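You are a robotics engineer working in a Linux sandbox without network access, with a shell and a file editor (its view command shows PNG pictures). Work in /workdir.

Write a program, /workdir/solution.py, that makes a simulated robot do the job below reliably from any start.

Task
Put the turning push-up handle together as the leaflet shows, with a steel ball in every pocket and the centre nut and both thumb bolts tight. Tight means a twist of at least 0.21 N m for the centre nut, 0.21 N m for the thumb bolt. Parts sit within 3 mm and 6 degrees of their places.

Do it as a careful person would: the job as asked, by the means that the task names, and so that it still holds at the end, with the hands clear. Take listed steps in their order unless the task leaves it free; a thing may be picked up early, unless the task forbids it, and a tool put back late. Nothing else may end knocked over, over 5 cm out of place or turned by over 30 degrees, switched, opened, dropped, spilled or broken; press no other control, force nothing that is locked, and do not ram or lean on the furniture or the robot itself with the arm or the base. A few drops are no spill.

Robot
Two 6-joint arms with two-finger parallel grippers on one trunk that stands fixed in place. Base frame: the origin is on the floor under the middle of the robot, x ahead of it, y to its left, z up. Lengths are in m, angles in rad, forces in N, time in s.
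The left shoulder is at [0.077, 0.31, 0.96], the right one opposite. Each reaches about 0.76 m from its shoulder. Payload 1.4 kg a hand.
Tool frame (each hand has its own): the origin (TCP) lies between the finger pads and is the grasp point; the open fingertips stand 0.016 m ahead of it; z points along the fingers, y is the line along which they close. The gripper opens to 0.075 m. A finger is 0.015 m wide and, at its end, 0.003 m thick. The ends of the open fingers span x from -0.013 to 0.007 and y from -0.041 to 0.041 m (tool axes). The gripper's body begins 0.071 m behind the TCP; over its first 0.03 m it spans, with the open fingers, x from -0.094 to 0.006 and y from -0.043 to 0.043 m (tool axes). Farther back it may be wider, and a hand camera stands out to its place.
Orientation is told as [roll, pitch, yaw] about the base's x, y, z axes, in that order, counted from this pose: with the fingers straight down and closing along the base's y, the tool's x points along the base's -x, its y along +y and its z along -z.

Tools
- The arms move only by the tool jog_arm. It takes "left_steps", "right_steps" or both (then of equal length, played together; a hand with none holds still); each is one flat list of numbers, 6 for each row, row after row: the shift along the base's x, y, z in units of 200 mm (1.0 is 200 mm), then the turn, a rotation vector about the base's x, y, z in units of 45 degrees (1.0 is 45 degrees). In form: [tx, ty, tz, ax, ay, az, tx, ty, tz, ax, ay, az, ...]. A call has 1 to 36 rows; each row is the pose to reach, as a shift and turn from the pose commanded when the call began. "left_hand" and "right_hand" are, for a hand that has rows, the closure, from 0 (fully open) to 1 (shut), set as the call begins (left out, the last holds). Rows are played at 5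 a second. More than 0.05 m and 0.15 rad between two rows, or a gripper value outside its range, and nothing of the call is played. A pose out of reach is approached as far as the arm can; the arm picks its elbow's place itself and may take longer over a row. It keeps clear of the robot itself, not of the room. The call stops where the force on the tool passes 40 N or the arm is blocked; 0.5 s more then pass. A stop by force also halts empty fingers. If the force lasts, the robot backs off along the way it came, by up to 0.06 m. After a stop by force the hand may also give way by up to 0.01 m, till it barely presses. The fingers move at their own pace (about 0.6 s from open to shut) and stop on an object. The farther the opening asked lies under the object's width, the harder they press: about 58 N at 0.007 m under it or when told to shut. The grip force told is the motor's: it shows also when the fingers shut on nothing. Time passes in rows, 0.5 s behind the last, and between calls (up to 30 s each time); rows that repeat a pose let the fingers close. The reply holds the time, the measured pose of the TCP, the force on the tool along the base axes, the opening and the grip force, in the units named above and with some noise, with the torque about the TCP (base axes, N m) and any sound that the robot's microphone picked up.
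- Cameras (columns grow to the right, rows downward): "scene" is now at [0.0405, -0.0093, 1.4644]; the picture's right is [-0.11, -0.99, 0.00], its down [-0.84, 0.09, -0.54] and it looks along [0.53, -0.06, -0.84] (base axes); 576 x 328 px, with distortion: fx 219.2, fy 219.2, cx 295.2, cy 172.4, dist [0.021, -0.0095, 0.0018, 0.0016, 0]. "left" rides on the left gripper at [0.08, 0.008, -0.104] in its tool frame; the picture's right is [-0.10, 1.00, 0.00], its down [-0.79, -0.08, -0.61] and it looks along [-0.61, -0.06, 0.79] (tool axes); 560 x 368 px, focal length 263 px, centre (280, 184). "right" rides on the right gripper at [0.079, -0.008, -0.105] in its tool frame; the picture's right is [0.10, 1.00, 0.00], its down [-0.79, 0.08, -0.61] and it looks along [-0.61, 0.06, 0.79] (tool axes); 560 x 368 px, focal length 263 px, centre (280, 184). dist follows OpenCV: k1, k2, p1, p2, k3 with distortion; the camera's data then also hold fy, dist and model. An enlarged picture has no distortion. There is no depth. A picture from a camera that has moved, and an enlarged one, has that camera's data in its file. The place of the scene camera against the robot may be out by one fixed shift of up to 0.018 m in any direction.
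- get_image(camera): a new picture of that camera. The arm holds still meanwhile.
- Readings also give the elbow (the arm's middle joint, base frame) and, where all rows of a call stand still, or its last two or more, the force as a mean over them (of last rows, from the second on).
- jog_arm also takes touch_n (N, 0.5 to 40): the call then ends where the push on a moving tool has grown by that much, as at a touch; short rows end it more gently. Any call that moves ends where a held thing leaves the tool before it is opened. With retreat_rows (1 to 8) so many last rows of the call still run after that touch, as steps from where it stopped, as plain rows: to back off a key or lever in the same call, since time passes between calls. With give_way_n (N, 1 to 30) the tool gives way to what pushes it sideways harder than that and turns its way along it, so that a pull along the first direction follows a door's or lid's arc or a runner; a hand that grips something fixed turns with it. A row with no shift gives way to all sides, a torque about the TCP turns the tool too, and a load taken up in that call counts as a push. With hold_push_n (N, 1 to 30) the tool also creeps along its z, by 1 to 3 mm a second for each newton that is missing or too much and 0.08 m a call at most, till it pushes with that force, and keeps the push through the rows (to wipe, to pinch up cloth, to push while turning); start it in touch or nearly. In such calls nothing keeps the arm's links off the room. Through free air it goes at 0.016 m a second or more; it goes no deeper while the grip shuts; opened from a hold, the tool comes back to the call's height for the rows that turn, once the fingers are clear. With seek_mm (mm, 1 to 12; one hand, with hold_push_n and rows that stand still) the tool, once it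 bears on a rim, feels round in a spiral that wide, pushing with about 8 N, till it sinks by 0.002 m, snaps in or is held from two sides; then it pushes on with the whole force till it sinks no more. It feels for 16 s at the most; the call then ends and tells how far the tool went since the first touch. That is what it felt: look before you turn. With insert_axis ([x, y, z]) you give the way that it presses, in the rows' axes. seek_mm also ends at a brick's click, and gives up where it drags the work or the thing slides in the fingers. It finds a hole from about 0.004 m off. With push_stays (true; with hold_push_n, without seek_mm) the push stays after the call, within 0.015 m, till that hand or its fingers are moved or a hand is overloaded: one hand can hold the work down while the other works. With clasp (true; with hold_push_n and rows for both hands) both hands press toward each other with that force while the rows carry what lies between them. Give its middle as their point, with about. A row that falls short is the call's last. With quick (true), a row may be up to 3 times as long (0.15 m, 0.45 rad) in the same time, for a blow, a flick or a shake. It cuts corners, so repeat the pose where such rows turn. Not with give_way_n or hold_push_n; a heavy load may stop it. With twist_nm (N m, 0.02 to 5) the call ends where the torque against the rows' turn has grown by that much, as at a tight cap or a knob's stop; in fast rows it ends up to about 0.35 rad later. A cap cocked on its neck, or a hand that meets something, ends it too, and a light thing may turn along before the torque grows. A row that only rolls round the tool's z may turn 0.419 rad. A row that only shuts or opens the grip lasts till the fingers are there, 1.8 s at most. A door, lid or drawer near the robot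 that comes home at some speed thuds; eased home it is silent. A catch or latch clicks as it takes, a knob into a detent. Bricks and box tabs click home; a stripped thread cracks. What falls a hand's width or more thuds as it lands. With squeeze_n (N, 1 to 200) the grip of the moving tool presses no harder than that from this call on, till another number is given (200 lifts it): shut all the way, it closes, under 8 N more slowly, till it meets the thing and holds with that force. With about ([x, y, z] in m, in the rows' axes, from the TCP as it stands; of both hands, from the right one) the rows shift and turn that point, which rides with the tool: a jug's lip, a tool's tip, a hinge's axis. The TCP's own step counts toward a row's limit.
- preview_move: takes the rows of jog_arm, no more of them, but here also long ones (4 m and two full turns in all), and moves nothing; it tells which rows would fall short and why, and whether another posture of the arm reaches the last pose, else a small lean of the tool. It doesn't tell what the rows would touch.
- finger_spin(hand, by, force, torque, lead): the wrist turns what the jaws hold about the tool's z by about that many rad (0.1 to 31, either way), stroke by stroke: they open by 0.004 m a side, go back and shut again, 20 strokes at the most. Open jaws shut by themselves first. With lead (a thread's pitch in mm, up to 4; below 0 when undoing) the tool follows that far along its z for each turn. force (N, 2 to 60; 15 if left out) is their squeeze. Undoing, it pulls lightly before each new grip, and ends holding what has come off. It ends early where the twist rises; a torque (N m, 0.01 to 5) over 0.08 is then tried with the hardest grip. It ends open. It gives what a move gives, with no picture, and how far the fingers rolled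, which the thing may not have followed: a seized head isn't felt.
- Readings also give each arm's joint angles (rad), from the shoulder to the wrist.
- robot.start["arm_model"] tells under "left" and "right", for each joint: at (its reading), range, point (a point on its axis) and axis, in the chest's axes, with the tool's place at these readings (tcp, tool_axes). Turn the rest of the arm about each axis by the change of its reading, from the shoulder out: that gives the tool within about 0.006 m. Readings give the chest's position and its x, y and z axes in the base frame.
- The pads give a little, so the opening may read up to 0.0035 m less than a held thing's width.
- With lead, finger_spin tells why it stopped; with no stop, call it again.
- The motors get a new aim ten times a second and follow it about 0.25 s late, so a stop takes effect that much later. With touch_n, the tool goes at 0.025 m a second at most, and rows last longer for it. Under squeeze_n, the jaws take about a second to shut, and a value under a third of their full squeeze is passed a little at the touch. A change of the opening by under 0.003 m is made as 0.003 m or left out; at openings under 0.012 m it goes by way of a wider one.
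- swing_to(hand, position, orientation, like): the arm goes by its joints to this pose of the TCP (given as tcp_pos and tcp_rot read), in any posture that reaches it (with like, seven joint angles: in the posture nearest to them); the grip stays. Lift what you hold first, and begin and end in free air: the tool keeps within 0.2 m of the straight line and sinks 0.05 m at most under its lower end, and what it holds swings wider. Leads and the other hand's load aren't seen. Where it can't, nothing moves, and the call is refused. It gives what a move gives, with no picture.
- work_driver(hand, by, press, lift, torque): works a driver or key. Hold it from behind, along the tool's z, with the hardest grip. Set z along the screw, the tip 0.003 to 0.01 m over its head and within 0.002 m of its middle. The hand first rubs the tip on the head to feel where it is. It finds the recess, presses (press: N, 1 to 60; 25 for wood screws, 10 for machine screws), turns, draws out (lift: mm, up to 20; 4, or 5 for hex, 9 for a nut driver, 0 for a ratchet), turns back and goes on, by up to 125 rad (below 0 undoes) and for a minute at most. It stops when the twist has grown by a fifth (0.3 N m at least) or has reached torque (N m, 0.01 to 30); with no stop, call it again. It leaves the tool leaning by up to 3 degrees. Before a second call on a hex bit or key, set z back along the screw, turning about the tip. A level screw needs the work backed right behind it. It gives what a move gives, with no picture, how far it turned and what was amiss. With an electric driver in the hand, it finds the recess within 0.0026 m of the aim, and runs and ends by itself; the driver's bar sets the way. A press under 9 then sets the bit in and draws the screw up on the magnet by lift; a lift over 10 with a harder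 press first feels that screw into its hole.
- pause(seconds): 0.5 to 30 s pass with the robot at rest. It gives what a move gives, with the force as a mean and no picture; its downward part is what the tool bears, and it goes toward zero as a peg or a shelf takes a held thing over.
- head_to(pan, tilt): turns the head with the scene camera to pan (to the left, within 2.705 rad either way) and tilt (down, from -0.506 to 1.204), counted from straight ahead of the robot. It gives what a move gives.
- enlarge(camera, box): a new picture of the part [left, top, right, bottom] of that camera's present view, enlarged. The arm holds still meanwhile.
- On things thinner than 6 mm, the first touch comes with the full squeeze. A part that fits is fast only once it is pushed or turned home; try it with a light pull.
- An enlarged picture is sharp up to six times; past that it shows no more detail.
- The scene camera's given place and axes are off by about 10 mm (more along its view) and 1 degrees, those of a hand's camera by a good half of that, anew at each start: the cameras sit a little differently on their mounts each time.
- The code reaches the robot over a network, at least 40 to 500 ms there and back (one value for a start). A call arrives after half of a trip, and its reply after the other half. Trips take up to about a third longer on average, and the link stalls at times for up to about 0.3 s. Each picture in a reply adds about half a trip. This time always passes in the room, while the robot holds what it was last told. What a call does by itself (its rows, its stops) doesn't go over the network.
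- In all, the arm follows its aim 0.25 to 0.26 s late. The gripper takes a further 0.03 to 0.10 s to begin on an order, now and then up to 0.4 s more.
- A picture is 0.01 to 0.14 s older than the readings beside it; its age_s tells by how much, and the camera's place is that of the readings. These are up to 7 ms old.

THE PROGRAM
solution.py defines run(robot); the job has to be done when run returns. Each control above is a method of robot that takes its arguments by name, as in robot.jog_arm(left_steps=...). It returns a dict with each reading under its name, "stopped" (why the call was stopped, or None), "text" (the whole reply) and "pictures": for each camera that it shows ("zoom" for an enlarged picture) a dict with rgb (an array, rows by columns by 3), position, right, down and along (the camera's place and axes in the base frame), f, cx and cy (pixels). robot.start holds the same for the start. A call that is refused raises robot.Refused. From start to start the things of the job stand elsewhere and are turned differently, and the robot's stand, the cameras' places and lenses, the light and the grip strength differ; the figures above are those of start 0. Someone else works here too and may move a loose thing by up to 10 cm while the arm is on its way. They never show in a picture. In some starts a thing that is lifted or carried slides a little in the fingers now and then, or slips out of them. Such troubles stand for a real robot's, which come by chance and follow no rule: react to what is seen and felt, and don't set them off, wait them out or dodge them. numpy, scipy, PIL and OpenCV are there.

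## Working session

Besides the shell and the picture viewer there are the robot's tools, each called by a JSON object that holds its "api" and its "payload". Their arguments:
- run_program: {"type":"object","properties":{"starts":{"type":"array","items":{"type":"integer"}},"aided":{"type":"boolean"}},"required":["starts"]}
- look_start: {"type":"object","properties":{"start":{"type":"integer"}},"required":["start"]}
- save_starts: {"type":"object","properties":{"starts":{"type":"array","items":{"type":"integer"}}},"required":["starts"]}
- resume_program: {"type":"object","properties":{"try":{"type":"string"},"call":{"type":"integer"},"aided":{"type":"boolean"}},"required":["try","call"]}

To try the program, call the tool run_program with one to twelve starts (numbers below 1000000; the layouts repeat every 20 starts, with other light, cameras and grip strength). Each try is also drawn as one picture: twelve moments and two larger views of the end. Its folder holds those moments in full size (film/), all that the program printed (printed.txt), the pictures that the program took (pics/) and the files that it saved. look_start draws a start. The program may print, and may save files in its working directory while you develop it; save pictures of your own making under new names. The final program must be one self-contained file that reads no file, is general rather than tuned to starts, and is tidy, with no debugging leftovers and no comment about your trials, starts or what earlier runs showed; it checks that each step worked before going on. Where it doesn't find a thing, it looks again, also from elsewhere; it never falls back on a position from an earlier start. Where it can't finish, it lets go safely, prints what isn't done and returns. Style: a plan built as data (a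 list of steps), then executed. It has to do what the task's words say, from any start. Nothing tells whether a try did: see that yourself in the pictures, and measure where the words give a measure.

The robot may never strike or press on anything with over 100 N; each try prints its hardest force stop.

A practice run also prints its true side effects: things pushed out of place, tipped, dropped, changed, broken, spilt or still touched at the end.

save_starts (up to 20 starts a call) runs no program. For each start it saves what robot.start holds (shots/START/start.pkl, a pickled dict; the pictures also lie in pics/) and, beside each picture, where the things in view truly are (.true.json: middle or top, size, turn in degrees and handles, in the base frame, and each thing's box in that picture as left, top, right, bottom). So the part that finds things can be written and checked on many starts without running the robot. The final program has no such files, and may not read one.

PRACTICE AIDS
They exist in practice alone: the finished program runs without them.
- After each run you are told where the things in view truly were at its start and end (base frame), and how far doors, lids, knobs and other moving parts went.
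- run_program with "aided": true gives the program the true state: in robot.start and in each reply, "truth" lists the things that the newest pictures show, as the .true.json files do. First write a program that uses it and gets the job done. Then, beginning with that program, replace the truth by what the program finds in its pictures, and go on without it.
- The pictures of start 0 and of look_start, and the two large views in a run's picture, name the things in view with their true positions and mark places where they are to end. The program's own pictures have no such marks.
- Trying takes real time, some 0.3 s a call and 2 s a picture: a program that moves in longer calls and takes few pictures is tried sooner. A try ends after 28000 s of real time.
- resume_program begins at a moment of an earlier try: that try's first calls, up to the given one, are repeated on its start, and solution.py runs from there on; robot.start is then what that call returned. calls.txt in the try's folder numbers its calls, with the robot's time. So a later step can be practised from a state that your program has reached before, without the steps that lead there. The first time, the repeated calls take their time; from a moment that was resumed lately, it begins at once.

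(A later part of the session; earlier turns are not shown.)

```bash
cd /workdir; cat src/k_bench.py
```

```text
# ---------------------------------------------------------------- the bench: what is where, taking and putting down

STOCK = {BASE: 1, DISC: 1, TRAY: 1, BLOCK: 1, BAR: 1, REST: 1, NUT: 1, BOLT: 2, BUSH: 1, UPRIGHT: 2, BALL: 6}
SQUEEZE = {BALL: 15, BUSH: 30, DISC: 200, NUT: 25, UPRIGHT: 25, BAR: 40, BOLT: 25}
PARKED = {hand: pose(tool_turn(0.5 * side, 20 * DEG), (0.24, 0.43 * side, 1.05)) for hand, side in SIDE.items()}
AWKWARD = 3.5     # the cost of a way above which a thing is rather put down and taken anew
DISC_SEAT = 0.028
BAR_SEAT = DISC_SEAT + SOCKET_FLOOR + SHOULDER + BAR_HALF
SEATS = {  # the part against which a fitted part is measured, and how far off its place it may seem
    BALL: ("base", 0.005), BUSH: ("base", 0.005), DISC: ("base", 0.007), NUT: ("disc", 0.005),
    UPRIGHT: ("disc", 0.005), BAR: ("disc", 0.004), BOLT: ("bar", 0.008)}
Knob = collections.namedtuple("Knob", "height depth lead")  # where and how deep it is gripped, and its thread's lead
KNOBS = {NUT: Knob(0.011, 0.006, 0.00125), BOLT: Knob(BOLT_LENGTH - 0.004, 0.0045, 0.001)}


class Bench:
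    """The arms, the loose things, and the handle as far as it is built."""

    def __init__(self, robot):
        self.robot, self.room, self.table = robot, Room(), None
        self.arms = [Arm(robot, hand) for hand in SIDE]
        self.head_error = None
        self.handle = {}        # the parts that are in place, by the names of their places
        self.unchecked = None   # the arm and place of the part that was last let go there, till it is seen to sit
        self.askew = []         # parts that were seen to sit on the handle, but not in their places
        self.blanks = []        # things that were looked for or reached for in vain

    def loose(self, kind):
        return [thing for thing in self.room.things if thing.kind is kind and thing not in self.handle.values()]

    def pocket(self, k):
        return pose(p=apply(self.handle["base"].pose, POCKETS[k] + (PLATE_TOP + BALL_RADIUS) * EZ))

    def empty_pockets(self):
        return [k for k in range(len(POCKETS)) if ("ball", k) not in self.handle]

    def is_parked(self, arm):
        return norm((arm.tool - PARKED[arm.hand])[:3, 3]) < 0.04

    def park(self, but=None):
        for arm in self.arms:
            if arm is not but and not self.is_parked(arm):
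                self.room.travel(arm, PARKED[arm.hand])

    # ------------------------------------------------------------ looking with the head

    def survey(self):
        """Finds everything anew."""
        self.park()
        view = head_picture(self.robot)
        finder = Finder(view, self.blanks)
        if self.head_error is None:
            self.head_error = pose(p=-finder.height_error() * EZ)
        view.camera = self.head_error @ view.camera
        self.table = Table(finder)
        finder.keep_to(self.table)
        self.find_handle(finder)
        built = list(self.handle.values()) + self.askew
        for part in built:
            finder.explain(part)
        counts = {kind: count - sum(part.kind is kind for part in built) for kind, count in STOCK.items()}
        self.room.things, self.room.furniture = built + finder.find_all(counts), self.table.solids()
        surveyed(self, finder)  # DEV

    def find_handle(self, finder):
        """Finds the handle by its topmost large part, and, while they show, which pockets hold a ball."""
        name, kind, rise = next(entry for entry in (("bar", BAR, BAR_SEAT - 0.016), ("disc", DISC, DISC_SEAT),
                                                    ("base", BASE, 0)) if entry[0] in self.handle or entry[1] is BASE)
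        found = finder.candidates(kind, 3, rise)
        if not found or found[0][0] < SURE:
            raise Trouble(f"the handle's {name} isn't in view")
        self.move_handle(self.handle.setdefault(name, found[0][1]), found[0][1].pose)
        if kind is BASE and not self.askew:
            if self.unchecked and self.handle[self.unchecked[1]].kind is BALL:
                self.unchecked = None
            for k, pocket in enumerate(POCKETS):
                self.handle.pop(("ball", k), None)
                if finder.shows_ball(self.handle["base"], pocket):
                    self.handle["ball", k] = Thing(BALL, self.pocket(k))

    def move_handle(self, part, seen):
        """Moves the whole handle so that one of its parts is where it was seen, but keeps it on the table."""
        turn = heading(seen[:3, 0]) - heading(part.pose[:3, 0])
        R = rz(wrap(turn, 2 * np.pi / part.kind.fold) if part.kind in (BASE, DISC, BAR) else 0.0)
        change = pose(R, seen[:3, 3] - R @ part.pose[:3, 3])
        afloat = self.handle["base"].pose[2, 3] - TABLE_Z
        change[2, 3] = np.clip(change[2, 3], -0.005 - afloat, 0.005 - afloat)
        for other in list(self.handle.values()) + self.askew:
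            other.pose = change @ other.pose

    # ------------------------------------------------------------ looking with the hands

    def look_round(self, kind):
        """Looks down on the table with the hands' cameras for a thing that the head doesn't see."""
        for across, along in itertools.product((0.25, 0.65, -0.25, -0.65), (-0.45, 0.3)):
            point = apply(self.table.pose, self.table.half * (along, across, 0))
            arm = min(self.arms, key=lambda arm: norm(shoulder(arm.hand) - point))
            point -= max(norm((point - shoulder(arm.hand))[:2]) - 0.45, 0) * unit((point - shoulder(arm.hand)) * (1, 1, 0))
            tools = self.room.vantages(arm, point, 0.17, 0.03)
            if not len(tools):
                continue
            self.park(arm)
            self.room.travel(arm, tools[np.argmin(unit(point - (tools @ arm.mount)[:, :3, 3])[:, 2])])
            finder = Finder(overhead([arm.view(point, 1.0)]), self.blanks)
            finder.keep_to(self.table)
            for thing in self.room.things:
                finder.explain(thing, 0.005)
            self.room.things += finder.find(kind, STOCK[kind] - sum(thing.kind is kind for thing in self.room.things))
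            note("  look round", point, [x[:3] for x in finder.log[:4]])  # DEV
            if sum(thing.kind is kind for thing in self.room.things) == STOCK[kind]:
                return

    def see_loose(self, arm, thing, reach):
        """Measures a loose thing. Its offset is put down to the arm, so that its neighbours stay its neighbours."""
        view = arm.view(apply(thing.pose, skin(thing.kind)), reach + 0.003)
        prior, screens = resting(thing, 0.004, 0.002), self.room.screens(thing)
        found = search(view, thing, reach, prior, screens)
        if thing.kind in (BAR, BOLT):
            found = best_fit([view], thing.kind.shape, found.pose, prior, screens, enough=0.75)
        note("  loose", thing.kind.name, round(found.quality, 2), found.count, mm(offset(thing.pose, found.pose)))  # DEV
        if found.quality < thing.kind.clear:
            self.blanks.append(Thing(thing.kind, thing.pose))
            raise Trouble(f"the {thing.kind.name} isn't where it was seen")
        miss = thing.middle - Thing(thing.kind, found.pose).middle
        thing.pose = shifted(found.pose, miss)
        arm.nudge(miss)

    def see_load(self, arm):
        """Measures how the thing sits in the fingers."""
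        thing = Thing(arm.load.kind, arm.held)
        if not arm.way.fits(arm.gap):
            raise Trouble(f"the {thing.kind.name} isn't in the fingers")
        view = arm.view(apply(thing.pose, skin(thing.kind)), 0.006)
        view.screens.pop()
        thing.pose, tool = arm.held, arm.tool
        axes, roll = tool[:3, :3].T, {BOLT: 0.3, BAR: 0.15}.get(thing.kind, 0.01)
        prior = play_about(thing, apply(tool, pinch_point(0.007)), axes * [[0.003], [0.0015], [0.003]],
                           np.vstack([axes * [[0.03], [0.07], [0.03]], roll * thing.axis]))
        found = best_fit([view], thing.kind.shape, thing.pose, prior, tries=20 * (thing.kind in (BAR, BOLT)))
        if found.quality < 0.8:
            found = max(found, search(view, thing, 0.008, prior, rise=1.0), key=lambda other: other.quality)
        if found.quality < 0.6 and thing.kind is not BALL:
            found = max(found, best_fit([view], thing.kind.shape, thing.pose, prior / 9, tries=40, enough=0.7),
                        key=lambda other: other.quality)
        note("  load", round(found.quality, 2), found.count, mm(offset(thing.pose, found.pose)), arm.gap)  # DEV
        if found.quality < thing.kind.clear:
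            raise Trouble(f"the {thing.kind.name} can't be made out in the fingers")
        arm.grip = inv(arm.tool) @ found.pose

    def measure(self, arm, part, points=None, turn=0.02, reach=0.006, turns=(0.0,), rise=0.25):
        """Fits a part of the handle near where it should be."""
        points = apply(part.pose, skin(part.kind)) if points is None else points
        view, screens = arm.view(points, reach + 0.002), self.room.screens(part)
        found = search(view, part, reach, belief(0.003, (0.005, 0.005, turn)), screens, turns, rise)
        note("  part", part.kind.name, round(found.quality, 2), found.count, mm(offset(part.pose, found.pose)))  # DEV
        return found

    def measure_knob(self, arm, knob, reach=0.006):
        """Fits the nut or a bolt's head, whose turn and height aren't well known."""
        points = apply(knob.pose, KNOBS[knob.kind].height * EZ) + 0.016 * np.r_[np.eye(3), -np.eye(3)]
        return self.measure(arm, knob, points, 0.5, reach, (0, 0.35, 0.7), 1.0)

    def see_handle(self, arm, part):
        """Measures where the handle is, by one of its parts."""
        found = self.measure_knob(arm, part) if part.kind in KNOBS else self.measure(arm, part)
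        if found.quality < part.kind.clear + 0.25:
            wider = (self.measure_knob(arm, part, 0.016) if part.kind in KNOBS
                     else self.measure(arm, part, None, 0.05, 0.016, (0, -0.1, 0.1, -0.2, 0.2)))
            found = max(found, wider, key=lambda other: other.quality)
        if found.quality > part.kind.clear:
            self.move_handle(part, found.pose)
            return found
        raise Trouble(f"the handle's {part.kind.name} isn't where it was")

    def confirm(self):
        """Looks whether the part that was last let go sits in its place, from elsewhere too if it doesn't seem to."""
        arm, name = self.unchecked
        part = self.handle[name]
        support, tolerance = SEATS[part.kind]
        for attempt in range(3):
            if attempt or self.is_parked(arm):
                self.look_aslant(arm, part.middle)
            self.see_handle(arm, self.handle[support])
            found = self.measure_knob(arm, part) if part.kind in KNOBS else self.measure(arm, part)
            miss = norm((found.pose - part.pose)[:3, 3])
            note("  CHECK", name, round(found.quality, 2), mm(miss))  # DEV
            if found.quality > part.kind.clear and miss < tolerance:
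                self.unchecked = None
                return
        self.unchecked = None
        del self.handle[name]
        if found.quality > part.kind.clear + 0.15 and part.kind is not BALL:
            part.pose = found.pose
            self.askew.append(part)
        raise Trouble(f"the {part.kind.name} doesn't sit in its place")

    def look_aslant(self, arm, point):
        """Goes to where the hand's camera sees a point from some side."""
        tools = self.room.vantages(arm, point, 0.07)
        if len(tools):
            steep = -unit(point - (tools @ arm.mount)[:, :3, 3])[:, 2]
            self.park(arm)
            self.room.travel(arm, tools[np.argmin(abs(steep - 0.7) + self.room.chance.uniform(0, 0.2, len(tools)))])

    # ------------------------------------------------------------ taking and putting down

    def fetch(self, kind, targets, rise, prices=0.0):
        """Takes a loose part in a way that can bring it to one of the targets; returns the arm that holds it."""
        if not self.loose(kind):
            self.look_round(kind)
        if not self.loose(kind):
            self.blanks.clear()
            raise Trouble(f"no {kind.name} was found")
        for attempt in range(4):
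            errands = [Errand(self.room, thing, fitting_grasps(kind), targets, rise, prices) for thing in self.loose(kind)]
            way = min(filter(None, (errand.best(self.arms) for errand in errands)), default=None,
                      key=lambda way: way.cost + 0.3 * self.is_parked(way.arm))
            if way and (way.cost < AWKWARD or attempt):
                detour = None
            else:
                detour = self.detour(errands, way.cost if way else np.inf)
            if not way and not detour and kind in (BUSH, UPRIGHT):
                detour = self.detour([self.errand_to(self.resting_places(thing, 60), thing) for thing in self.loose(kind)
                                      if thing.axis[2] < 0.5], np.inf, fallen=True)
            if not way and not detour:
                break
            self.take(detour or way)
            if not detour:
                return way.arm
            self.put_down(detour.arm, detour.target, inv(detour.grasp))
        self.blanks += [Thing(kind, thing.pose) for thing in self.loose(kind)]
        raise Trouble(f"the {kind.name} can't be taken so as to fit it")

    def errand_to(self, places, thing, prices=0.0):
        """The errand of moving a thing to one of some places on the table."""
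        turns = [alike(BAR, T) if thing.kind is BAR else T[None] for T in places]
        prices = np.repeat(np.broadcast_to(prices, len(places)), len(turns[0]))
        return Errand(self.room, thing, moving_grasps(thing.kind), np.concatenate(turns), 0.03, prices)

    def detour(self, errands, limit, fallen=False):
        """A way to put a thing down elsewhere on the table, or turned, from where its errand is easier than the limit."""
        for errand in errands:
            options = [(errand.best(self.arms, T), T) for T in self.resting_places(errand.thing, 90, fallen)]
            options = sorted(((onward.cost, T) for onward, T in options if onward and onward.cost < limit - 1),
                             key=lambda option: option[0])[:40]
            if options:
                costs, places = zip(*options)
                way = self.errand_to(places, errand.thing, costs).best(self.arms)
                if way and way.cost < limit + 1.5:
                    return way
        return None

    def resting_places(self, thing, count, fallen=False):
        """Free poses on the table, within easy reach, in which a thing would rest."""
        spots = self.table.free_spots(0.03 + thing.kind.radius / 2)
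        reach = np.min([np.linalg.norm((spots - shoulder(hand))[:, :2], axis=1) for hand in SIDE], 0)
        spots, poses, chance = spots[(reach > 0.2) & (reach < 0.52)], SIGNS[thing.kind][1][fallen][1], self.room.chance
        solids, places = self.room.solids([thing]), []
        for _ in range(40 * count):
            T = pose(rz(chance.uniform(0, 2 * np.pi))) @ poses[chance.integers(len(poses))]
            T = shifted(T, (chance.choice(spots) - Thing(thing.kind, T).middle) * (1, 1, 0))
            if distance_to(solids, apply(T, skin(thing.kind))).min() > 0.018:
                places.append(T)
            if len(places) == count:
                break
        return places

    def take(self, way):
        arm, thing = way.arm, way.thing
        note(" take", thing.kind.name, thing.middle, arm.hand, "cost", round(way.cost, 2), slants(way), mm([way.width, way.opening]), round(way.skew / DEG))  # DEV
        self.park(arm)
        self.room.mishaps.append(way.tool)
        on_handle = thing in self.askew
        self.askew = [part for part in self.askew if part is not thing]
        try:
            self.reach_for(way)
            arm.open_to(0, 5, squeeze_n=SQUEEZE[thing.kind])
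            arm.grip = inv(arm.tool) @ turned(thing.pose, way.skew * EZ, apply(arm.tool, 0.012 * EZ))
        finally:
            arm.assume(arm.errors)
        if not way.fits(arm.gap):
            arm.open_to(max(way.opening, arm.gap + 0.01), 3)
            raise Trouble(f"the fingers missed the {thing.kind.name}")
        arm.load, arm.way, arm.origin, thing.pose = thing, way, None if on_handle else arm.held, None
        arm.back_off(0.05 if on_handle else 0.01)
        arm.back_off(0.03, retreat(arm.tool))
        if not way.fits(arm.gap):
            raise Trouble(f"the {thing.kind.name} didn't come with the fingers")
        self.room.mishaps.pop()

    def reach_for(self, way):
        """Brings the open fingers round a thing, looking at it twice on the way."""
        arm, thing, tool, back = way.arm, way.thing, way.tool, retreat(way.tool)
        distances = np.array([0.03, 0.045, 0.06, 0.08])
        hovers = np.array([shifted(tool, distance * back) for distance in distances])
        free = np.minimum(self.room.clearance(arm, hovers, way.opening), 0.02) - 0.01 * distances
        first = distances[np.argmax(np.where(slack(arm.joints(hovers)) > 0.04, free, -1))]
        arm.open_to(way.opening)
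        self.room.travel(arm, shifted(tool, first * back))
        for distance, reach in ((first, 0.018), (0.015, 0.005)):
            if distance < first:
                arm.line(shifted(tool, distance * back))
            before = Thing(thing.kind, thing.pose)
            self.see_loose(arm, thing, reach)
            turn = offset(before.pose, thing.pose)[3:] if thing.kind in (NUT, DISC) else swing(before.axis, thing.axis)
            tool = turned(tool, turn, thing.middle)
            if norm((arm.tool - shifted(tool, distance * back))[:2, 3]) > 0.005:
                arm.line(shifted(tool, distance * back))
        arm.come_to(tool, back)

    def tool_for(self, arm, place):
        """The tool's pose that has the load at a place, turned about the vertical as its way was planned."""
        tool = place @ inv(arm.grip)
        if arm.load.kind is BAR:
            return tool
        return turned(tool, offset(tool, arm.way.target @ arm.way.grasp)[5] * EZ, place[:3, 3])

    def let_go(self, arm, place, name=None, wider=0.012, back=None):
        """Opens the fingers on a thing that now rests at a place, which has a name if it is one in the handle."""
        arm.open_to(arm.gap + wider, 4)
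        thing, arm.load = arm.load, None
        thing.pose = place
        if name:
            self.handle[name], self.unchecked = thing, (arm, name)
        arm.back_off(0.04, retreat(arm.tool) if back is None else back)

    def put_down(self, arm, place, grip):
        """Sets the load down on the table; it sits in the fingers about as `grip` has it."""
        kind, tool = arm.load.kind, place @ inv(grip)
        self.room.travel(arm, shifted(tool, 0.025 * EZ))
        try:
            self.see_load(arm)
        except Trouble:
            if not arm.way.fits(arm.gap):
                raise
        held, resting_thing = Thing(kind, tool @ arm.grip), Thing(kind, place)
        tool = shifted(turned(tool, swing(held.axis, resting_thing.axis), held.middle), resting_thing.middle - held.middle)
        arm.come_to(shifted(tool, 0.003 * EZ))
        arm.press(tool, 1.0, arm.tool[:3, 3])
        self.let_go(arm, place)

    def put_back(self, arm):
        """Sets the load down where it came from, or else wherever there is room."""
        arm.back_off(0.035)
        places = self.resting_places(arm.load, 150)
        if arm.load.kind is BOLT:
            places = [T @ pose(rz(k * np.pi / 3)) for T in places for k in range(6)]
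        elif arm.load.kind is BAR:
            places = [T for place in places for T in alike(BAR, place)]
        places = np.array([T for T in [arm.origin] if T is not None] + places)
        tools = places @ inv(arm.grip)
        costs = strain(arm, tools) + crowding(self.room.clearance(arm, tools, arm.gap + 0.012, floor=TABLE_Z - 0.003), -0.002)
        costs[0] -= 3.0 * (arm.origin is not None)
        self.put_down(arm, places[costs.argmin()], arm.grip)

    def make_safe(self):
        """Puts back what a hand holds and takes the hands away."""
        for arm in self.arms:
            if self.is_parked(arm) and not arm.load:
                continue
            arm.relax()
            if arm.load and arm.way.fits(arm.gap):
                self.put_back(arm)
                continue
            if arm.load:
                self.room.things.remove(arm.load)
                arm.load = None
            arm.open_to(arm.gap + 0.01, 3)
            arm.back_off(0.03, retreat(arm.tool))
        self.park()
```

```bash
cd /workdir; cat src/e_arm.py; cat src/c_parts.py | sed -n 1,120p
```

```text
# ---------------------------------------------------------------- one arm

ROW_SHIFT, ROW_TURN = 0.2, np.pi / 4
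CAMERA = np.array([0.0792, 0.0077, -0.1048])    # the left hand's, in its tool frame
SETTLE = 4      # rows that stand still, for the soft joints to catch up
JOINT_STIFFNESS = np.array([80.0, 80.0, 80.0, 10.0, 10.0, 10.0])
ERROR_SPREADS = np.r_[np.array([0.5, 0.7, 0.7, 1.8, 2.0, 2.0]) * DEG, [0.006] * 3, 0.5 * DEG, 0.7 * DEG, 0.01 * DEG,
                      [0.007] * 3, [0.5 * DEG] * 3]


def spaced(A, B, step=0.03, turn=0.12):
    """Poses along the straight way from A to B, without A."""
    x = offset(A, B)
    count = int(max(1, np.ceil(norm(x[:3]) / step), np.ceil(norm(x[3:]) / turn)))
    return [moved(A, x * (k + 1) / count) for k in range(count)]


class Arm:
    """Moves one hand and takes its pictures, all in true poses, with the arm's errors allowed for."""

    def __init__(self, robot, hand):
        self.robot, self.hand = robot, hand
        self.load, self.grip, self.way, self.origin = None, None, None, None
        first, self.bias = View(robot.start["pictures"][hand]), np.zeros(3)
        self.note(robot.start)
        self.bias = first.told[:3, 3] - apply(self.read, CAMERA * (1, SIDE[hand], 1))   # of the TCP's reading
        self.note(robot.start)
        self.aim = self.read
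        self.told_mount, self.f, self.frame = inv(self.read) @ first.told, first.f, first.size
        self.assume(np.zeros(18))

    def note(self, reply):
        R = Rotation.from_euler("xyz", reply[f"{self.hand}_tcp_rot"]).as_matrix()
        self.read = pose(R @ DOWN, self.bias + reply[f"{self.hand}_tcp_pos"])
        self.gap = reply[f"{self.hand}_finger_gap"]
        self.force = np.array(reply[f"{self.hand}_ft_force"])
        self.torque = np.array(reply[f"{self.hand}_ft_torque"])

    def assume(self, errors):
        """Takes these errors as true: joint zeros, then shift and turn of the shoulder and of the camera."""
        self.errors = errors
        self.stand = shifted(turned(np.eye(4), errors[9:12], shoulder(self.hand)), errors[6:9])
        self.mount = moved(self.told_mount, errors[12:])

    def nudge(self, shift):
        """Takes the arm to stand elsewhere by this much, till the errors are assumed again."""
        self.stand = shifted(self.stand, shift)

    def at(self, q):
        """The tool's true pose at the joint readings q."""
        return self.stand @ forward(self.hand, q + self.errors[:6])

    def joints(self, T, stretch=False):
        """The joint readings at which the tool truly has the pose (or poses) T."""
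        return inverse(self.hand, inv(self.stand) @ T, stretch) - self.errors[:6]

    def true(self, read):
        return self.at(inverse(self.hand, read, True))

    @property
    def tool(self):
        return self.true(self.read)

    @property
    def goal(self):
        return self.true(self.aim)

    @property
    def held(self):
        return self.tool @ self.grip

    def play(self, joints, **options):
        """Runs through rows of joint readings; tells whether a twist that was watched for ended them."""
        if not np.isfinite(joints).all():
            raise Trouble(f"a move is out of the {self.hand} arm's reach")
        joints = np.clip(joints, JOINT_LOW + 0.005, JOINT_HIGH - 0.005)
        return self.play_poses([forward(self.hand, q) for q in joints], **options)

    def play_poses(self, poses, **options):
        poses = [T for A, B in zip([self.aim] + poses, poses) for T in spaced(A, B, 0.048, 0.145)]
        for first in range(0, len(poses), 36):
            rows = poses[first:first + 36]
            steps = [offset(self.aim, T) / np.repeat((ROW_SHIFT, ROW_TURN), 3) for T in rows]
            reply = self.robot.jog_arm(**{f"{self.hand}_steps": np.ravel(steps).round(6).tolist()}, **options)
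            self.note(reply)
            short = "out of reach" in reply["text"]
            if short or reply["stopped"]: note("   !", reply["stopped"], brief(reply["text"]))  # DEV
            if "is now the measured one" in reply["text"]:
                self.aim = self.read
            elif reply["stopped"] or short:
                way = [T for A, B in zip([self.aim] + rows, rows) for T in [A] + spaced(A, B, 0.0005, 0.005)]
                self.aim = min(way, key=lambda T: norm(offset(T, self.read) * (1, 1, 1, 0.1, 0.1, 0.1)))
            else:
                self.aim = rows[-1]
            if reply["stopped"] and "twist_nm" in options:
                return True
            if reply["stopped"] or short and norm(offset(self.aim, poses[-1])[:3]) > 0.015:
                raise Trouble(f"the {self.hand} arm didn't get through a move ({reply['stopped'] or 'out of reach'})")
        return False

    def follow(self, poses, **options):
        return self.play(self.joints(np.array(poses), True), **options)

    def line(self, T, step=0.02, **options):
        return self.follow(spaced(self.goal, T, step) + [T] * SETTLE, **options)

    def sweep(self, waypoints, step=0.035):
        """Moves by the joints through the waypoints, easing in and out."""
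        points, rows = [inverse(self.hand, self.aim, True)] + list(waypoints), []
            way = [forward(self.hand, q) for q in np.linspace(a, b, 13)]
            pace = np.max([(norm(x[:3]) / step, norm(x[3:]) / 0.125) for x in map(offset, way, way[1:])])
            count = max(1, int(np.ceil(12 * pace)))
            shares = np.cumsum(np.r_[0.4, np.ones(count), 0.4])
            rows += [a + (b - a) * share / shares[-1] for share in shares]
        return self.play(rows + rows[-1:] * SETTLE)

    def open_to(self, gap, rows=1, **options):
        self.play_poses([self.aim] * rows, **{f"{self.hand}_hand": float(np.clip(1 - gap / FULL_GAP, 0, 1))}, **options)

    def glide(self, T, step=0.0012, **options):
        """Moves slowly by what the tool lacks of the pose T, which takes up the lag of the joints."""
        poses = spaced(self.goal, moved(self.goal, offset(self.tool, T)), step, 0.03)
        return self.follow(poses + poses[-1:], **options)

    def come_to(self, T, back=EZ, stops=(0.008, 0.003, 0.0), tolerance=0.001):
        """Comes to a pose from behind it without ever backing up, which the joints' friction would spoil."""
        for distance in stops:
            if (self.tool - T)[:3, 3] @ back > distance + 0.001:
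                self.glide(shifted(T, distance * back))
        for _ in range(3):
            miss = (self.tool - T)[:3, 3]
            along = miss @ back
            if along < tolerance and norm(miss - along * back) < tolerance:
                break
            self.glide(shifted(T, min(along, 0) * back))

    def lag(self):
        """How far the joints trail what they were told."""
        return inverse(self.hand, self.aim, True) - inverse(self.hand, self.read, True)

    def bearing(self, T, force, point, twist=0.0):
        """Joint aims with which the tool, held up at the pose T, presses with a force at a point."""
        q = self.joints(T, True)
        rates = np.array([offset(self.at(q), self.at(q + 1e-5 * e)) for e in np.eye(6)]) / 1e-5
        return q + rates @ np.r_[force, np.cross(point - T[:3, 3], force) + twist * EZ] / JOINT_STIFFNESS

    def press(self, T, force, point, rows=4):
        self.play([self.bearing(T, -force * EZ, point)] * rows)

    def relax(self):
        """Takes the push off, where the tool is."""
        if self.aim[2, 3] < self.read[2, 3] + 0.002:
            self.play_poses(spaced(self.aim, shifted(self.read, 0.002 * EZ), 0.02) + [shifted(self.read, 0.002 * EZ)])

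    def back_off(self, distance, back=EZ):
        """Draws the tool back by a distance, or as far as it can go."""
        poses = spaced(self.goal, shifted(self.goal, distance * back), 0.012)
        reached = np.cumprod(slack(self.joints(np.array(poses))) > 0.01).sum()
        if reached:
            self.follow(poses[:reached] + [poses[reached - 1]] * SETTLE)

    def view(self, points, margin):
        """An enlarged picture that shows the points and a margin round them."""
        Q = apply(inv(self.tool @ self.mount), np.reshape(points, (-1, 3)))
        uv, border = self.f * Q[:, :2] / Q[:, 2:] + self.frame / 2, self.f * margin / Q[:, 2].mean()
        low, high = np.clip([uv.min(0) - border, uv.max(0) + border], 0, self.frame)
        size = self.frame * np.clip(((high - low) / self.frame).max(), 1 / 6, 1)
        corner = np.clip((low + high - size) / 2, 0, self.frame - size)
        reply = self.robot.enlarge(camera=self.hand, box=np.r_[corner, corner + size].round(2).tolist())
        view = View(reply["pictures"]["zoom"])
        view.read = view.told @ inv(self.told_mount)
        self.bias = self.bias + 0.08 * np.clip((view.read - self.read)[:3, 3], -0.0004, 0.0004)
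        self.read = view.read
        view.camera, view.screens = self.tool @ self.mount, [(finger_shape(self.gap)[1], self.tool)]
        if self.load:
            view.screens.append((self.load.kind.shape, self.held))
        return view
# ---------------------------------------------------------------- the parts

POCKETS = [0.052 * rz(k * np.pi / 3)[:, 0] for k in range(6)]
PLATE_TOP, STUD_STEP, STUD_TOP = 0.012, 0.038, 0.054
BALL_RADIUS = 0.008
SOCKET_X, SOCKET_FLOOR, SOCKET_TOP = 0.055, 0.017, 0.0255
SHOULDER, SPIGOT_TOP = 0.055, 0.061
BAR_HALF = 0.0077
BOLT_SHANK, BOLT_LENGTH = 0.0753, 0.091
ALONG_X = pose(ry(np.pi / 2))


@dataclass(eq=False)
class Kind:
    name: str
    shape: Shape
    solids: list        # frame, half sizes and whether it is a cylinder along z
    height: float       # of its middle over its origin
    radius: float       # of a sphere round it
    fold: int           # its symmetry about z, 0 for a round part
    clear: float = 0.5  # the share of its edges that a true fit finds


def cylinder(r, z0, z1, x=0.0, y=0.0, frame=np.eye(4)):
    return frame @ pose(p=(x, y, (z0 + z1) / 2)), np.array([r, r, (z1 - z0) / 2]), True


def brick(low, high):
    return pose(p=np.add(low, high) / 2), np.subtract(high, low) / 2, False


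def base_kind():
    shape = Shape().tube(0, 0.0797, 0.0023, 0.011)
    for x, y, _ in POCKETS:
        shape.tube(0.0085, 0.0123, PLATE_TOP, 0.0166, x, y)
    shape.tube(0, 0.0059, PLATE_TOP, STUD_STEP, rims=False).circle(0, 0, STUD_STEP, 0.0059)
    shape.tube(0, 0.004, STUD_STEP, STUD_TOP, rims=False).circle(0, 0, STUD_TOP, 0.003)
    solids = [cylinder(0.08, 0, PLATE_TOP), cylinder(0.006, 0, STUD_TOP)]
    return Kind("base", shape, solids + [cylinder(0.0123, 0, 0.0166, x, y) for x, y, _ in POCKETS], 0.012, 0.082, 6)


def ball_kind():
    shape = Shape()
    shape.sphere = 0.0079
    return Kind("ball", shape, [cylinder(BALL_RADIUS, -BALL_RADIUS, BALL_RADIUS)], 0, 0.008, 0, 0.35)


def disc_kind():
    shape, solids = Shape().tube(0.01055, 0.074, 0, 0.008), [cylinder(0.074, 0, 0.008)]
    for x in (SOCKET_X, -SOCKET_X):
        shape.tube(0, 0.0159, 0.008, SOCKET_FLOOR, x, rims=False)
        shape.tube(0.0116, 0.0159, SOCKET_FLOOR, SOCKET_TOP, x, rims=False)
        shape.circle(x, 0, SOCKET_TOP, 0.0159).circle(x, 0, SOCKET_TOP, 0.0116, 1, -1).circle(x, 0, 0.008, 0.0159, -1)
        shape.circle(x, 0, SOCKET_FLOOR, 0.0032, 1, -1).circle(x, 0, SOCKET_FLOOR, 0.0116, -1, -1)
        solids.append(cylinder(0.016, 0, SOCKET_TOP, x))
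    return Kind("disc", shape, solids, 0.01, 0.076, 2, 0.5)


def bar_kind():
    x = np.linspace(-0.0402, 0.0402, 21)
    r = 0.0148 + 0.0013 * np.cos(x / 0.0402 * np.pi / 2)
    shape, solids = Shape().flank(x[1:-1], r[1:-1], ALONG_X), [cylinder(0.0163, -0.04, 0.04, frame=ALONG_X)]
    shape.hull([rx(a) @ (u, v, 0) for u, v in zip(x[::5], r[::5]) for a in np.arange(16) * np.pi / 8])
    for side in (1, -1):
        ends = sorted((side * 0.0402, side * 0.0698))
        low, high = (ends[0], -0.0129, -BAR_HALF), (ends[1], 0.0129, BAR_HALF)
        shape.box(low, high)
        for face in (1, -1):
            shape.circle(side * SOCKET_X, 0, face * BAR_HALF, 0.0068, face, 0.0)
        solids.append(brick(low, high))
    return Kind("bar", shape, solids, 0, 0.072, 2)


def bolt_kind():
    shape = Shape().star(0.01392, 0.0008, 0.0794, BOLT_LENGTH).tube(0, 0.0104, BOLT_SHANK, 0.0794)
    shape.tube(0, 0.0028, 0.002, BOLT_SHANK, rims=False).circle(0, 0, 0.0004, 0.0015, -1)
    solids = [cylinder(0.003, 0, BOLT_SHANK), cylinder(0.0145, 0.079, BOLT_LENGTH), cylinder(0.0103, 0.075, 0.08)]
    return Kind("bolt", shape, solids, BOLT_LENGTH / 2, 0.049, 6, 0.45)


def fixture_kind(name, boxes, rings=()):
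    shape = Shape()
    for low, high in boxes:
        shape.box(low, high)
    for x, y in rings:
        shape.tube(0.0083, 0.011, 0.008, 0.011, x, y)
    solids = [brick(*box) for box in boxes] + [cylinder(0.011, 0, 0.011, x, y) for x, y in rings]
    return Kind(name, shape, solids, boxes[-1][1][2] / 2, norm(boxes[0][1]), 2, 0.4)


BASE, BALL, DISC, BAR, BOLT = base_kind(), ball_kind(), disc_kind(), bar_kind(), bolt_kind()
BUSH = Kind("bush", Shape().tube(0.0065, 0.00985, 0, 0.026), [cylinder(0.01, 0, 0.026)], 0.013, 0.017, 0, 0.6)
NUT = Kind("nut", Shape().star(0.0149, 0.0009, 0.0049, 0.0159).circle(0, 0, 0.0159, 0.004, 1, -1),
           [cylinder(0.0155, 0, 0.0166)], 0.0083, 0.018, 6)
UPRIGHT = Kind("upright", Shape().tube(0, 0.01088, 0, SHOULDER).tube(0.00365, 0.0061, SHOULDER, SPIGOT_TOP),
               [cylinder(0.011, 0, SHOULDER), cylinder(0.006, 0, SPIGOT_TOP)], 0.0305, 0.033, 0, 0.45)
TRAY_RINGS = list(itertools.product((-0.036, 0, 0.036), (-0.02, 0.02)))
TRAY = fixture_kind("tray", [((-0.057, -0.041, 0), (0.057, 0.041, 0.008))], TRAY_RINGS)
REST = fixture_kind("rest", [((-0.075, -0.02, 0), (0.075, 0.02, 0.003)),
                             ((-0.072, -0.016, 0.003), (-0.044, 0.016, 0.014)),
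                             ((0.044, -0.016, 0.003), (0.072, 0.016, 0.014))])
BLOCK = fixture_kind("block", [((-0.055, -0.018, 0), (0.055, 0.018, 0.045))])
BLOCK.shape.circle(0.035, 0, 0.045, 0.0037, 1, 0).circle(-0.035, 0, 0.045, 0.0037, 1, 0)


@dataclass(eq=False)
class Thing:
    kind: Kind
    pose: np.ndarray    # None while a hand holds it

    @property
    def middle(self):
        return apply(self.pose, self.kind.height * EZ)

    @property
    def axis(self):
        return self.pose[:3, 0 if self.kind is BAR else 2]

    def solids(self):
        return [(self.pose @ frame, half, is_round) for frame, half, is_round in self.kind.solids]
```

```bash
cd /workdir; cat dev/st.sh dev/tr.py; dev/st.sh 051_start3 20 | cut -c1-170 | head -90
```

```text
#!/bin/bash
# st.sh RUN_startS step [pattern to drop]
awk -v s="$2" '/^STEP/{on=($2==s)} on' /workdir/runs/$1/log.txt | grep -Ev "${3:-^  (peck|load|part|loose)}" | cut -c1-170
# usage: tr.py RUN from to name...   -> truth of things relative to base along the calls
import sys
exec(open('/workdir/dev/rig.py').read())
run,a,b=sys.argv[1],int(sys.argv[2]),int(sys.argv[3]); C=calls(run)
for n in range(a,min(b,len(C))):
    name,k,r=C[n]; tr=r.get('truth') or []
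    base=[t for t in tr if t['name']=='handle base']
    c=np.array(base[0]['centre'])*(1,1,0)+(0,0,.74) if base else np.zeros(3)
    hand='left' if any(x.startswith('left') for x in k) or k.get('camera')=='left' else 'right'
    print(n,name[:3],hand[0],mm(r[hand+'_tcp_pos']) if hand+'_tcp_pos' in r else '',r.get(hand+'_finger_gap',''),' '.join(f"{t['name'].split()[-1]}{mm(np.array(t['centre'])-c)}t{t['tilt']}" for t in tr if any(w in t['name'] for w in sys.argv[4:]) and (not base or norm(np.array(t['centre'])-c)<.15)))
STEP 20 tighten the second bolt @call 904 t=2206
 stance right 0.38 12 [110. -10.]
  stroke 0 119 [ 0.1 -0.7 -1.2] 0.04 0.0276
  stroke 1 120 [-0.6 -0.8 -2.5] 0.07 0.0277
  stroke 2 120 [ 0.9 -1.1 -3.8] 0.06 0.0276
  stroke 3 119 [-0.2 -0.9 -2.8] 0.08 0.0276
  stroke 4 120 [-0.  -0.6 -3.2] 0.04 0.0276
  stroke 5 119 [-0.2 -0.6 -3.3] 0.14 0.0277
  stroke 6 119 [ 1.1 -1.2 -3.2] 0.08 0.0277
   ! stopped in row 8 (right hand): the torque grew by the amount asked; the commanded pose is now the measured one stopped in row 8 (right hand): the torque grew by the 
  stroke 7 49 [-0.3  0.6 -3.2] -0.01 0.0278
   wrench 0 -0.09 0.1 [-0.4  0.1 -0.9] [-2.1 -5.2  3.3]
   wrench 1 -0.0 -1.1 [-0.4 -0.2 -1.6] [ 0.  -0.3  6.4]
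   wrench 2 0.05 -3.1 [-0.6  0.1 -1.6] [-1.3 -1.6  5.8]
   wrench 3 0.08 -5.6 [-0.6  0.2 -1.6] [-0.5 -1.3  5.3]
   wrench 4 0.06 -8.7 [ 0.4 -1.1 -2.2] [-3.5 -5.   5.5]
   wrench 5 0.02 -11.4 [ 0.8 -1.4 -2.3] [-4.3 -5.   6. ]
   wrench 6 0.03 -13.8 [ 0.4 -1.5 -2. ] [-0.1 -0.5  7.1]
   wrench 7 0.06 -16.0 [-0.3 -1.  -1.8] [-0.4 -2.   6.6]
   wrench 8 0.07 -18.2 [ 0.1 -0.9 -1.7] [-1.3 -1.3  7.3]
   wrench 9 0.12 -20.9 [ 0.3 -1.6 -1.9] [ 0.8 -0.1  8.1]
   wrench 10 0.08 -23.7 [ 0.6 -1.6 -1.9] [1.7 0.9 8.8]
   wrench 11 0.1 -26.0 [ 0.5 -1.6 -2. ] [-1.2 -1.   8.2]
   wrench 12 0.14 -28.2 [ 0.5 -1.7 -2. ] [0.5 0.1 7.9]
   wrench 13 0.23 -30.5 [ 0.3 -1.6 -2. ] [0.9 0.7 7. ]
   wrench 14 0.26 -33.1 [ 0.4 -1.8 -2.2] [-0.2 -0.5  8.9]
   wrench 15 0.34 -35.5 [ 0.1 -1.5 -2.5] [-1.2  0.8  9.3]
   wrench 16 0.33 -38.0 [ 0.2 -1.8 -2.8] [-2.   0.3 10.3]
   wrench 17 0.33 -40.8 [ 0.1 -2.  -2.9] [-3.3  2.1  9.4]
   wrench 18 0.31 -43.5 [ 0.  -1.7 -2.9] [-3.3  1.2 10.9]
   wrench 19 0.32 -45.9 [ 0.1 -1.7 -2.9] [-3.   1.3 10.5]
   wrench 20 0.37 -48.4 [-0.  -1.6 -2.9] [-1.6  3.8 11. ]
   wrench 21 0.33 -50.9 [-0.2 -1.5 -3. ] [-2.9  1.9 11.7]
   wrench 22 0.41 -53.3 [-0.3 -1.9 -2.8] [-1.9  3.5  9.1]
  TRUTH base[0,0,27] bush[0,0,25] disc[0,0,41] bar[-2,0,108] upright[41,35,76] upright[-43,-36,75] nut[0,0,46] bolt[-42,-36,88] bolt[42,36,86]
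```

```bash
cd /workdir; ls runs/051_start3 | head -50; ls runs/051_start3/film; tail -5 runs/051_start3/calls.txt | cut -c1-300; cat dev/rig.py
```

```text
calls.pkl
calls.txt
film
film.png
log.txt
map.pkl
pics
printed.txt
solution.py
step0.pkl
step1.pkl
step10.pkl
step11.pkl
step12.pkl
step13.pkl
step14.pkl
step15.pkl
step16.pkl
step17.pkl
step18.pkl
step19.pkl
step2.pkl
step20.pkl
step21.pkl
step3.pkl
step4.pkl
step5.pkl
step6.pkl
step7.pkl
step8.pkl
step9.pkl
step99.pkl
00_0s.png
01_55s.png
02_117s.png
03_230s.png
04_367s.png
05_536s.png
06_716s.png
07_885s.png
08_1099s.png
09_1426s.png
10_1758s.png
11_2137s.png
997 2126.7 s jog_arm
998 2128.9 s jog_arm
999 2129.3 s enlarge
1000 2129.9 s enlarge
1001 2136.7 s jog_arm
"""Dev harness: logging proxy, notes, checkpoints."""
import glob,pickle,json,sys,time,os,traceback
def note(*a): print(*a)
def brief(t): return ' | '.join(l for l in t.split('\n') if l and not l.startswith(('left_','right_','chest','head pan','clock','left joints','right joints')))[:300]
def mm(x): return (np.array(x)*1000).round(1)
for _f in sorted(glob.glob(os.environ.get('SRC',globals().get('SRC','/workdir/src'))+'/*.py')): exec(compile(open(_f).read(),_f,'exec'))
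np.set_printoptions(precision=3,suppress=True,linewidth=170,legacy='1.25')
KINDS={k.name:k for k in (BASE,BALL,BUSH,NUT,UPRIGHT,DISC,BAR,BOLT,TRAY,REST,BLOCK)}
NAMES={'handle base':BASE,'steel ball':BALL,'bronze bush':BUSH,'centre nut':NUT,'upright':UPRIGHT,'turning disc':DISC,'grip bar':BAR,'thumb bolt':BOLT}
class Logged:
    def __init__(s,robot):
        s.robot=robot; s.start=robot.start; s.Refused=robot.Refused; s.n=0; s.pics=0; s.f=open('calls.pkl','wb'); s.truth=robot.start.get('truth') or []; s.last=robot.start
        s.dump('start',{},robot.start)
    def dump(s,name,k,r):
        e={a:b for a,b in r.items() if a!='pictures'}
        e['pictures']={c:{a:b for a,b in p.items() if a!='rgb'} for c,p in r.get('pictures',{}).items()}
        pickle.dump((name,k,e),s.f); s.f.flush()
    def __getattr__(s,name):
        def call(**k):
            r=getattr(s.robot,name)(**k); s.n+=1; s.dump(name,k,r)
            if 'clock' in r: s.last=r
            if r.get('truth'): s.truth=r['truth']
            if name=='jog_arm':
                t=brief(r['text'])
                if any(w in t for w in ('thud','crack','click','sound','micro')): print('   SOUND',s.n,t)
            return r
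        return call
def calls(folder):
    f=open(f'/workdir/runs/{folder}/calls.pkl','rb'); out=[]
    while True:
        try: out.append(pickle.load(f))
        except EOFError: return out
def slants(way): return [round(float(np.degrees(np.arccos(-T[2,2])))) for T in (way.tool,way.target@way.grasp)]
def surveyed(bench,finder):
    low={}
    for n,sc,ok,_ in finder.log:
        if ok: low[n]=min(low.get(n,9),sc)
    miss=[k.name for k,n in STOCK.items() if sum(t.kind is k for t in bench.room.things)<n]
    print('  survey base',bench.handle['base'].middle,'weak',{k:v for k,v in low.items() if v<.4},'missing',miss,'built',len(bench.handle))
    if not os.path.exists('map.pkl'): pickle.dump(dict(rgb=finder.view.rgb,f=finder.view.f,cx=finder.view.centre[0]+.5,cy=finder.view.centre[1]+.5,**dict(zip(('right','down','along','position'),finder.view.told[:3].T))),open('map.pkl','wb'))
def ball_dev(bench,arm,ball):
    e=[k for k in bench.empty_pockets() if norm((bench.pocket(k)-ball.pose)[:3,3])>.01]
    if e: print('  EMPTY',end=''); bench.measure(arm,Thing(BALL,bench.pocket(e[0])),reach=.003)
MID={'base':.027,'ball':0,'bush':.013,'disc':.013,'nut':.0083,'upright':.0305,'bar':0,'bolt':.0455}
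def look_dev(bench,arm,part,place):
    if not bench.robot.truth: return
    def err(kind,T):
        p=apply(T,MID[kind.name]*EZ); c=[np.array(t['centre']) for t in bench.robot.truth if NAMES.get(t['name']) is kind]
        return min((p-x for x in c),key=norm) if c else np.full(3,np.nan)
    e=err(arm.load.kind,arm.held)-err(part.kind,part.pose); d=unit(place[:3,3]-(arm.tool@arm.mount)[:3,3]); h=unit(d*(1,1,0))
    print('  LOOK',arm.load.kind.name,'at',mm((arm.held-place)[:3,3]),'err fwd/side/up',mm([e@h,e@np.cross(EZ,h),e[2]]),'sight',round(np.degrees(np.arccos(-d[2]))),'tilt',round(tilt(arm.held)/DEG,1))
class P_(pickle.Pickler):
    def persistent_id(s,o):
        if isinstance(o,Kind): return o.name
        if isinstance(o,Logged): return 'robot'
def save(bench,name):
    def enc(o):
        if isinstance(o,Kind): return ('K',o.name)
    ids={}
    def conv(o):
        if isinstance(o,Kind): return ('$kind',o.name)
        if isinstance(o,Logged): return ('$robot',)
        if type(o).__name__ in ('Bench','Room','Arm','Thing','Table','Way'):
            if id(o) in ids: return ('$ref',id(o))
            ids[id(o)]=1; return ('$obj',id(o),type(o).__name__,{k:conv(v) for k,v in vars(o).items()})
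        if isinstance(o,list): return [conv(v) for v in o]
        if isinstance(o,dict): return {k:conv(v) for k,v in o.items()}
        return o
    pickle.dump(conv(bench),open(name,'wb'))
def load(path,robot=None):
    objs={}
    def back(o):
        if isinstance(o,tuple) and len(o) and isinstance(o[0],str) and o[0][0]=='$':
            if o[0]=='$kind': return KINDS[o[1]]
            if o[0]=='$robot': return robot
            if o[0]=='$ref': return objs[o[1]]
            x=objs[o[1]]=object.__new__(globals()[o[2]])
            for k,v in o[3].items(): setattr(x,k,back(v))
            return x
        if isinstance(o,list): return [back(v) for v in o]
        if isinstance(o,dict): return {k:back(v) for k,v in o.items()}
        return o
    return back(pickle.load(open(path,'rb')))
def truth_near(robot,bench):
    b=[t for t in robot.truth if t['name']=='handle base'] ; c=np.array(b[0]['centre']) if b else bench.handle['base'].middle
    return ' '.join(f"{t['name'].split()[-1]}{mm(np.array(t['centre'])-c*(1,1,0)-(0,0,.74)).round().astype(int).tolist()}{'t%d'%t['tilt'] if t['tilt'] else ''}".replace(' ','') for t in robot.truth if t['name'] in NAMES and norm((np.array(t['centre'])-c)[:2])<.08 and (t['name']!='steel ball' or 'bush' not in bench.handle))
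def dev_run(robot,**k):
    out=sys.stdout; sys.stdout=open('log.txt','w',buffering=1)
    try: dev_run_(robot,**k)
    finally: sys.stdout=out; L=open('log.txt').read().split('\n'); print([l[:70] for l in L if l[:1] not in ' S'][-4:])
def dev_run_(robot,resume=None,upto=99):
    robot=Logged(robot); first=0; t0=time.time()
    if resume:
        folder,first=resume; bench=load(f'/workdir/runs/{folder}/step{first}.pkl',robot)
    else: bench=Bench(robot)
    for index,step in list(enumerate(PLAN))[first:upto]:
        save(bench,f'step{index}.pkl'); print(f'STEP {index} {step.what} @call {robot.n} t={time.time()-t0:.0f}')
        try: ok=carry_out(bench,step)
        except Exception: print('CRASH',traceback.format_exc()[-900:]); return
        if robot.truth and index>1: print('  TRUTH',truth_near(robot,bench))
        if not ok:
            print('FAILED',index,step.what)
            try: bench.make_safe()
            except Trouble as e: print('safe',e)
            return
    save(bench,f'step{upto}.pkl'); print('DONE @call',robot.n,f't={time.time()-t0:.0f}')
```

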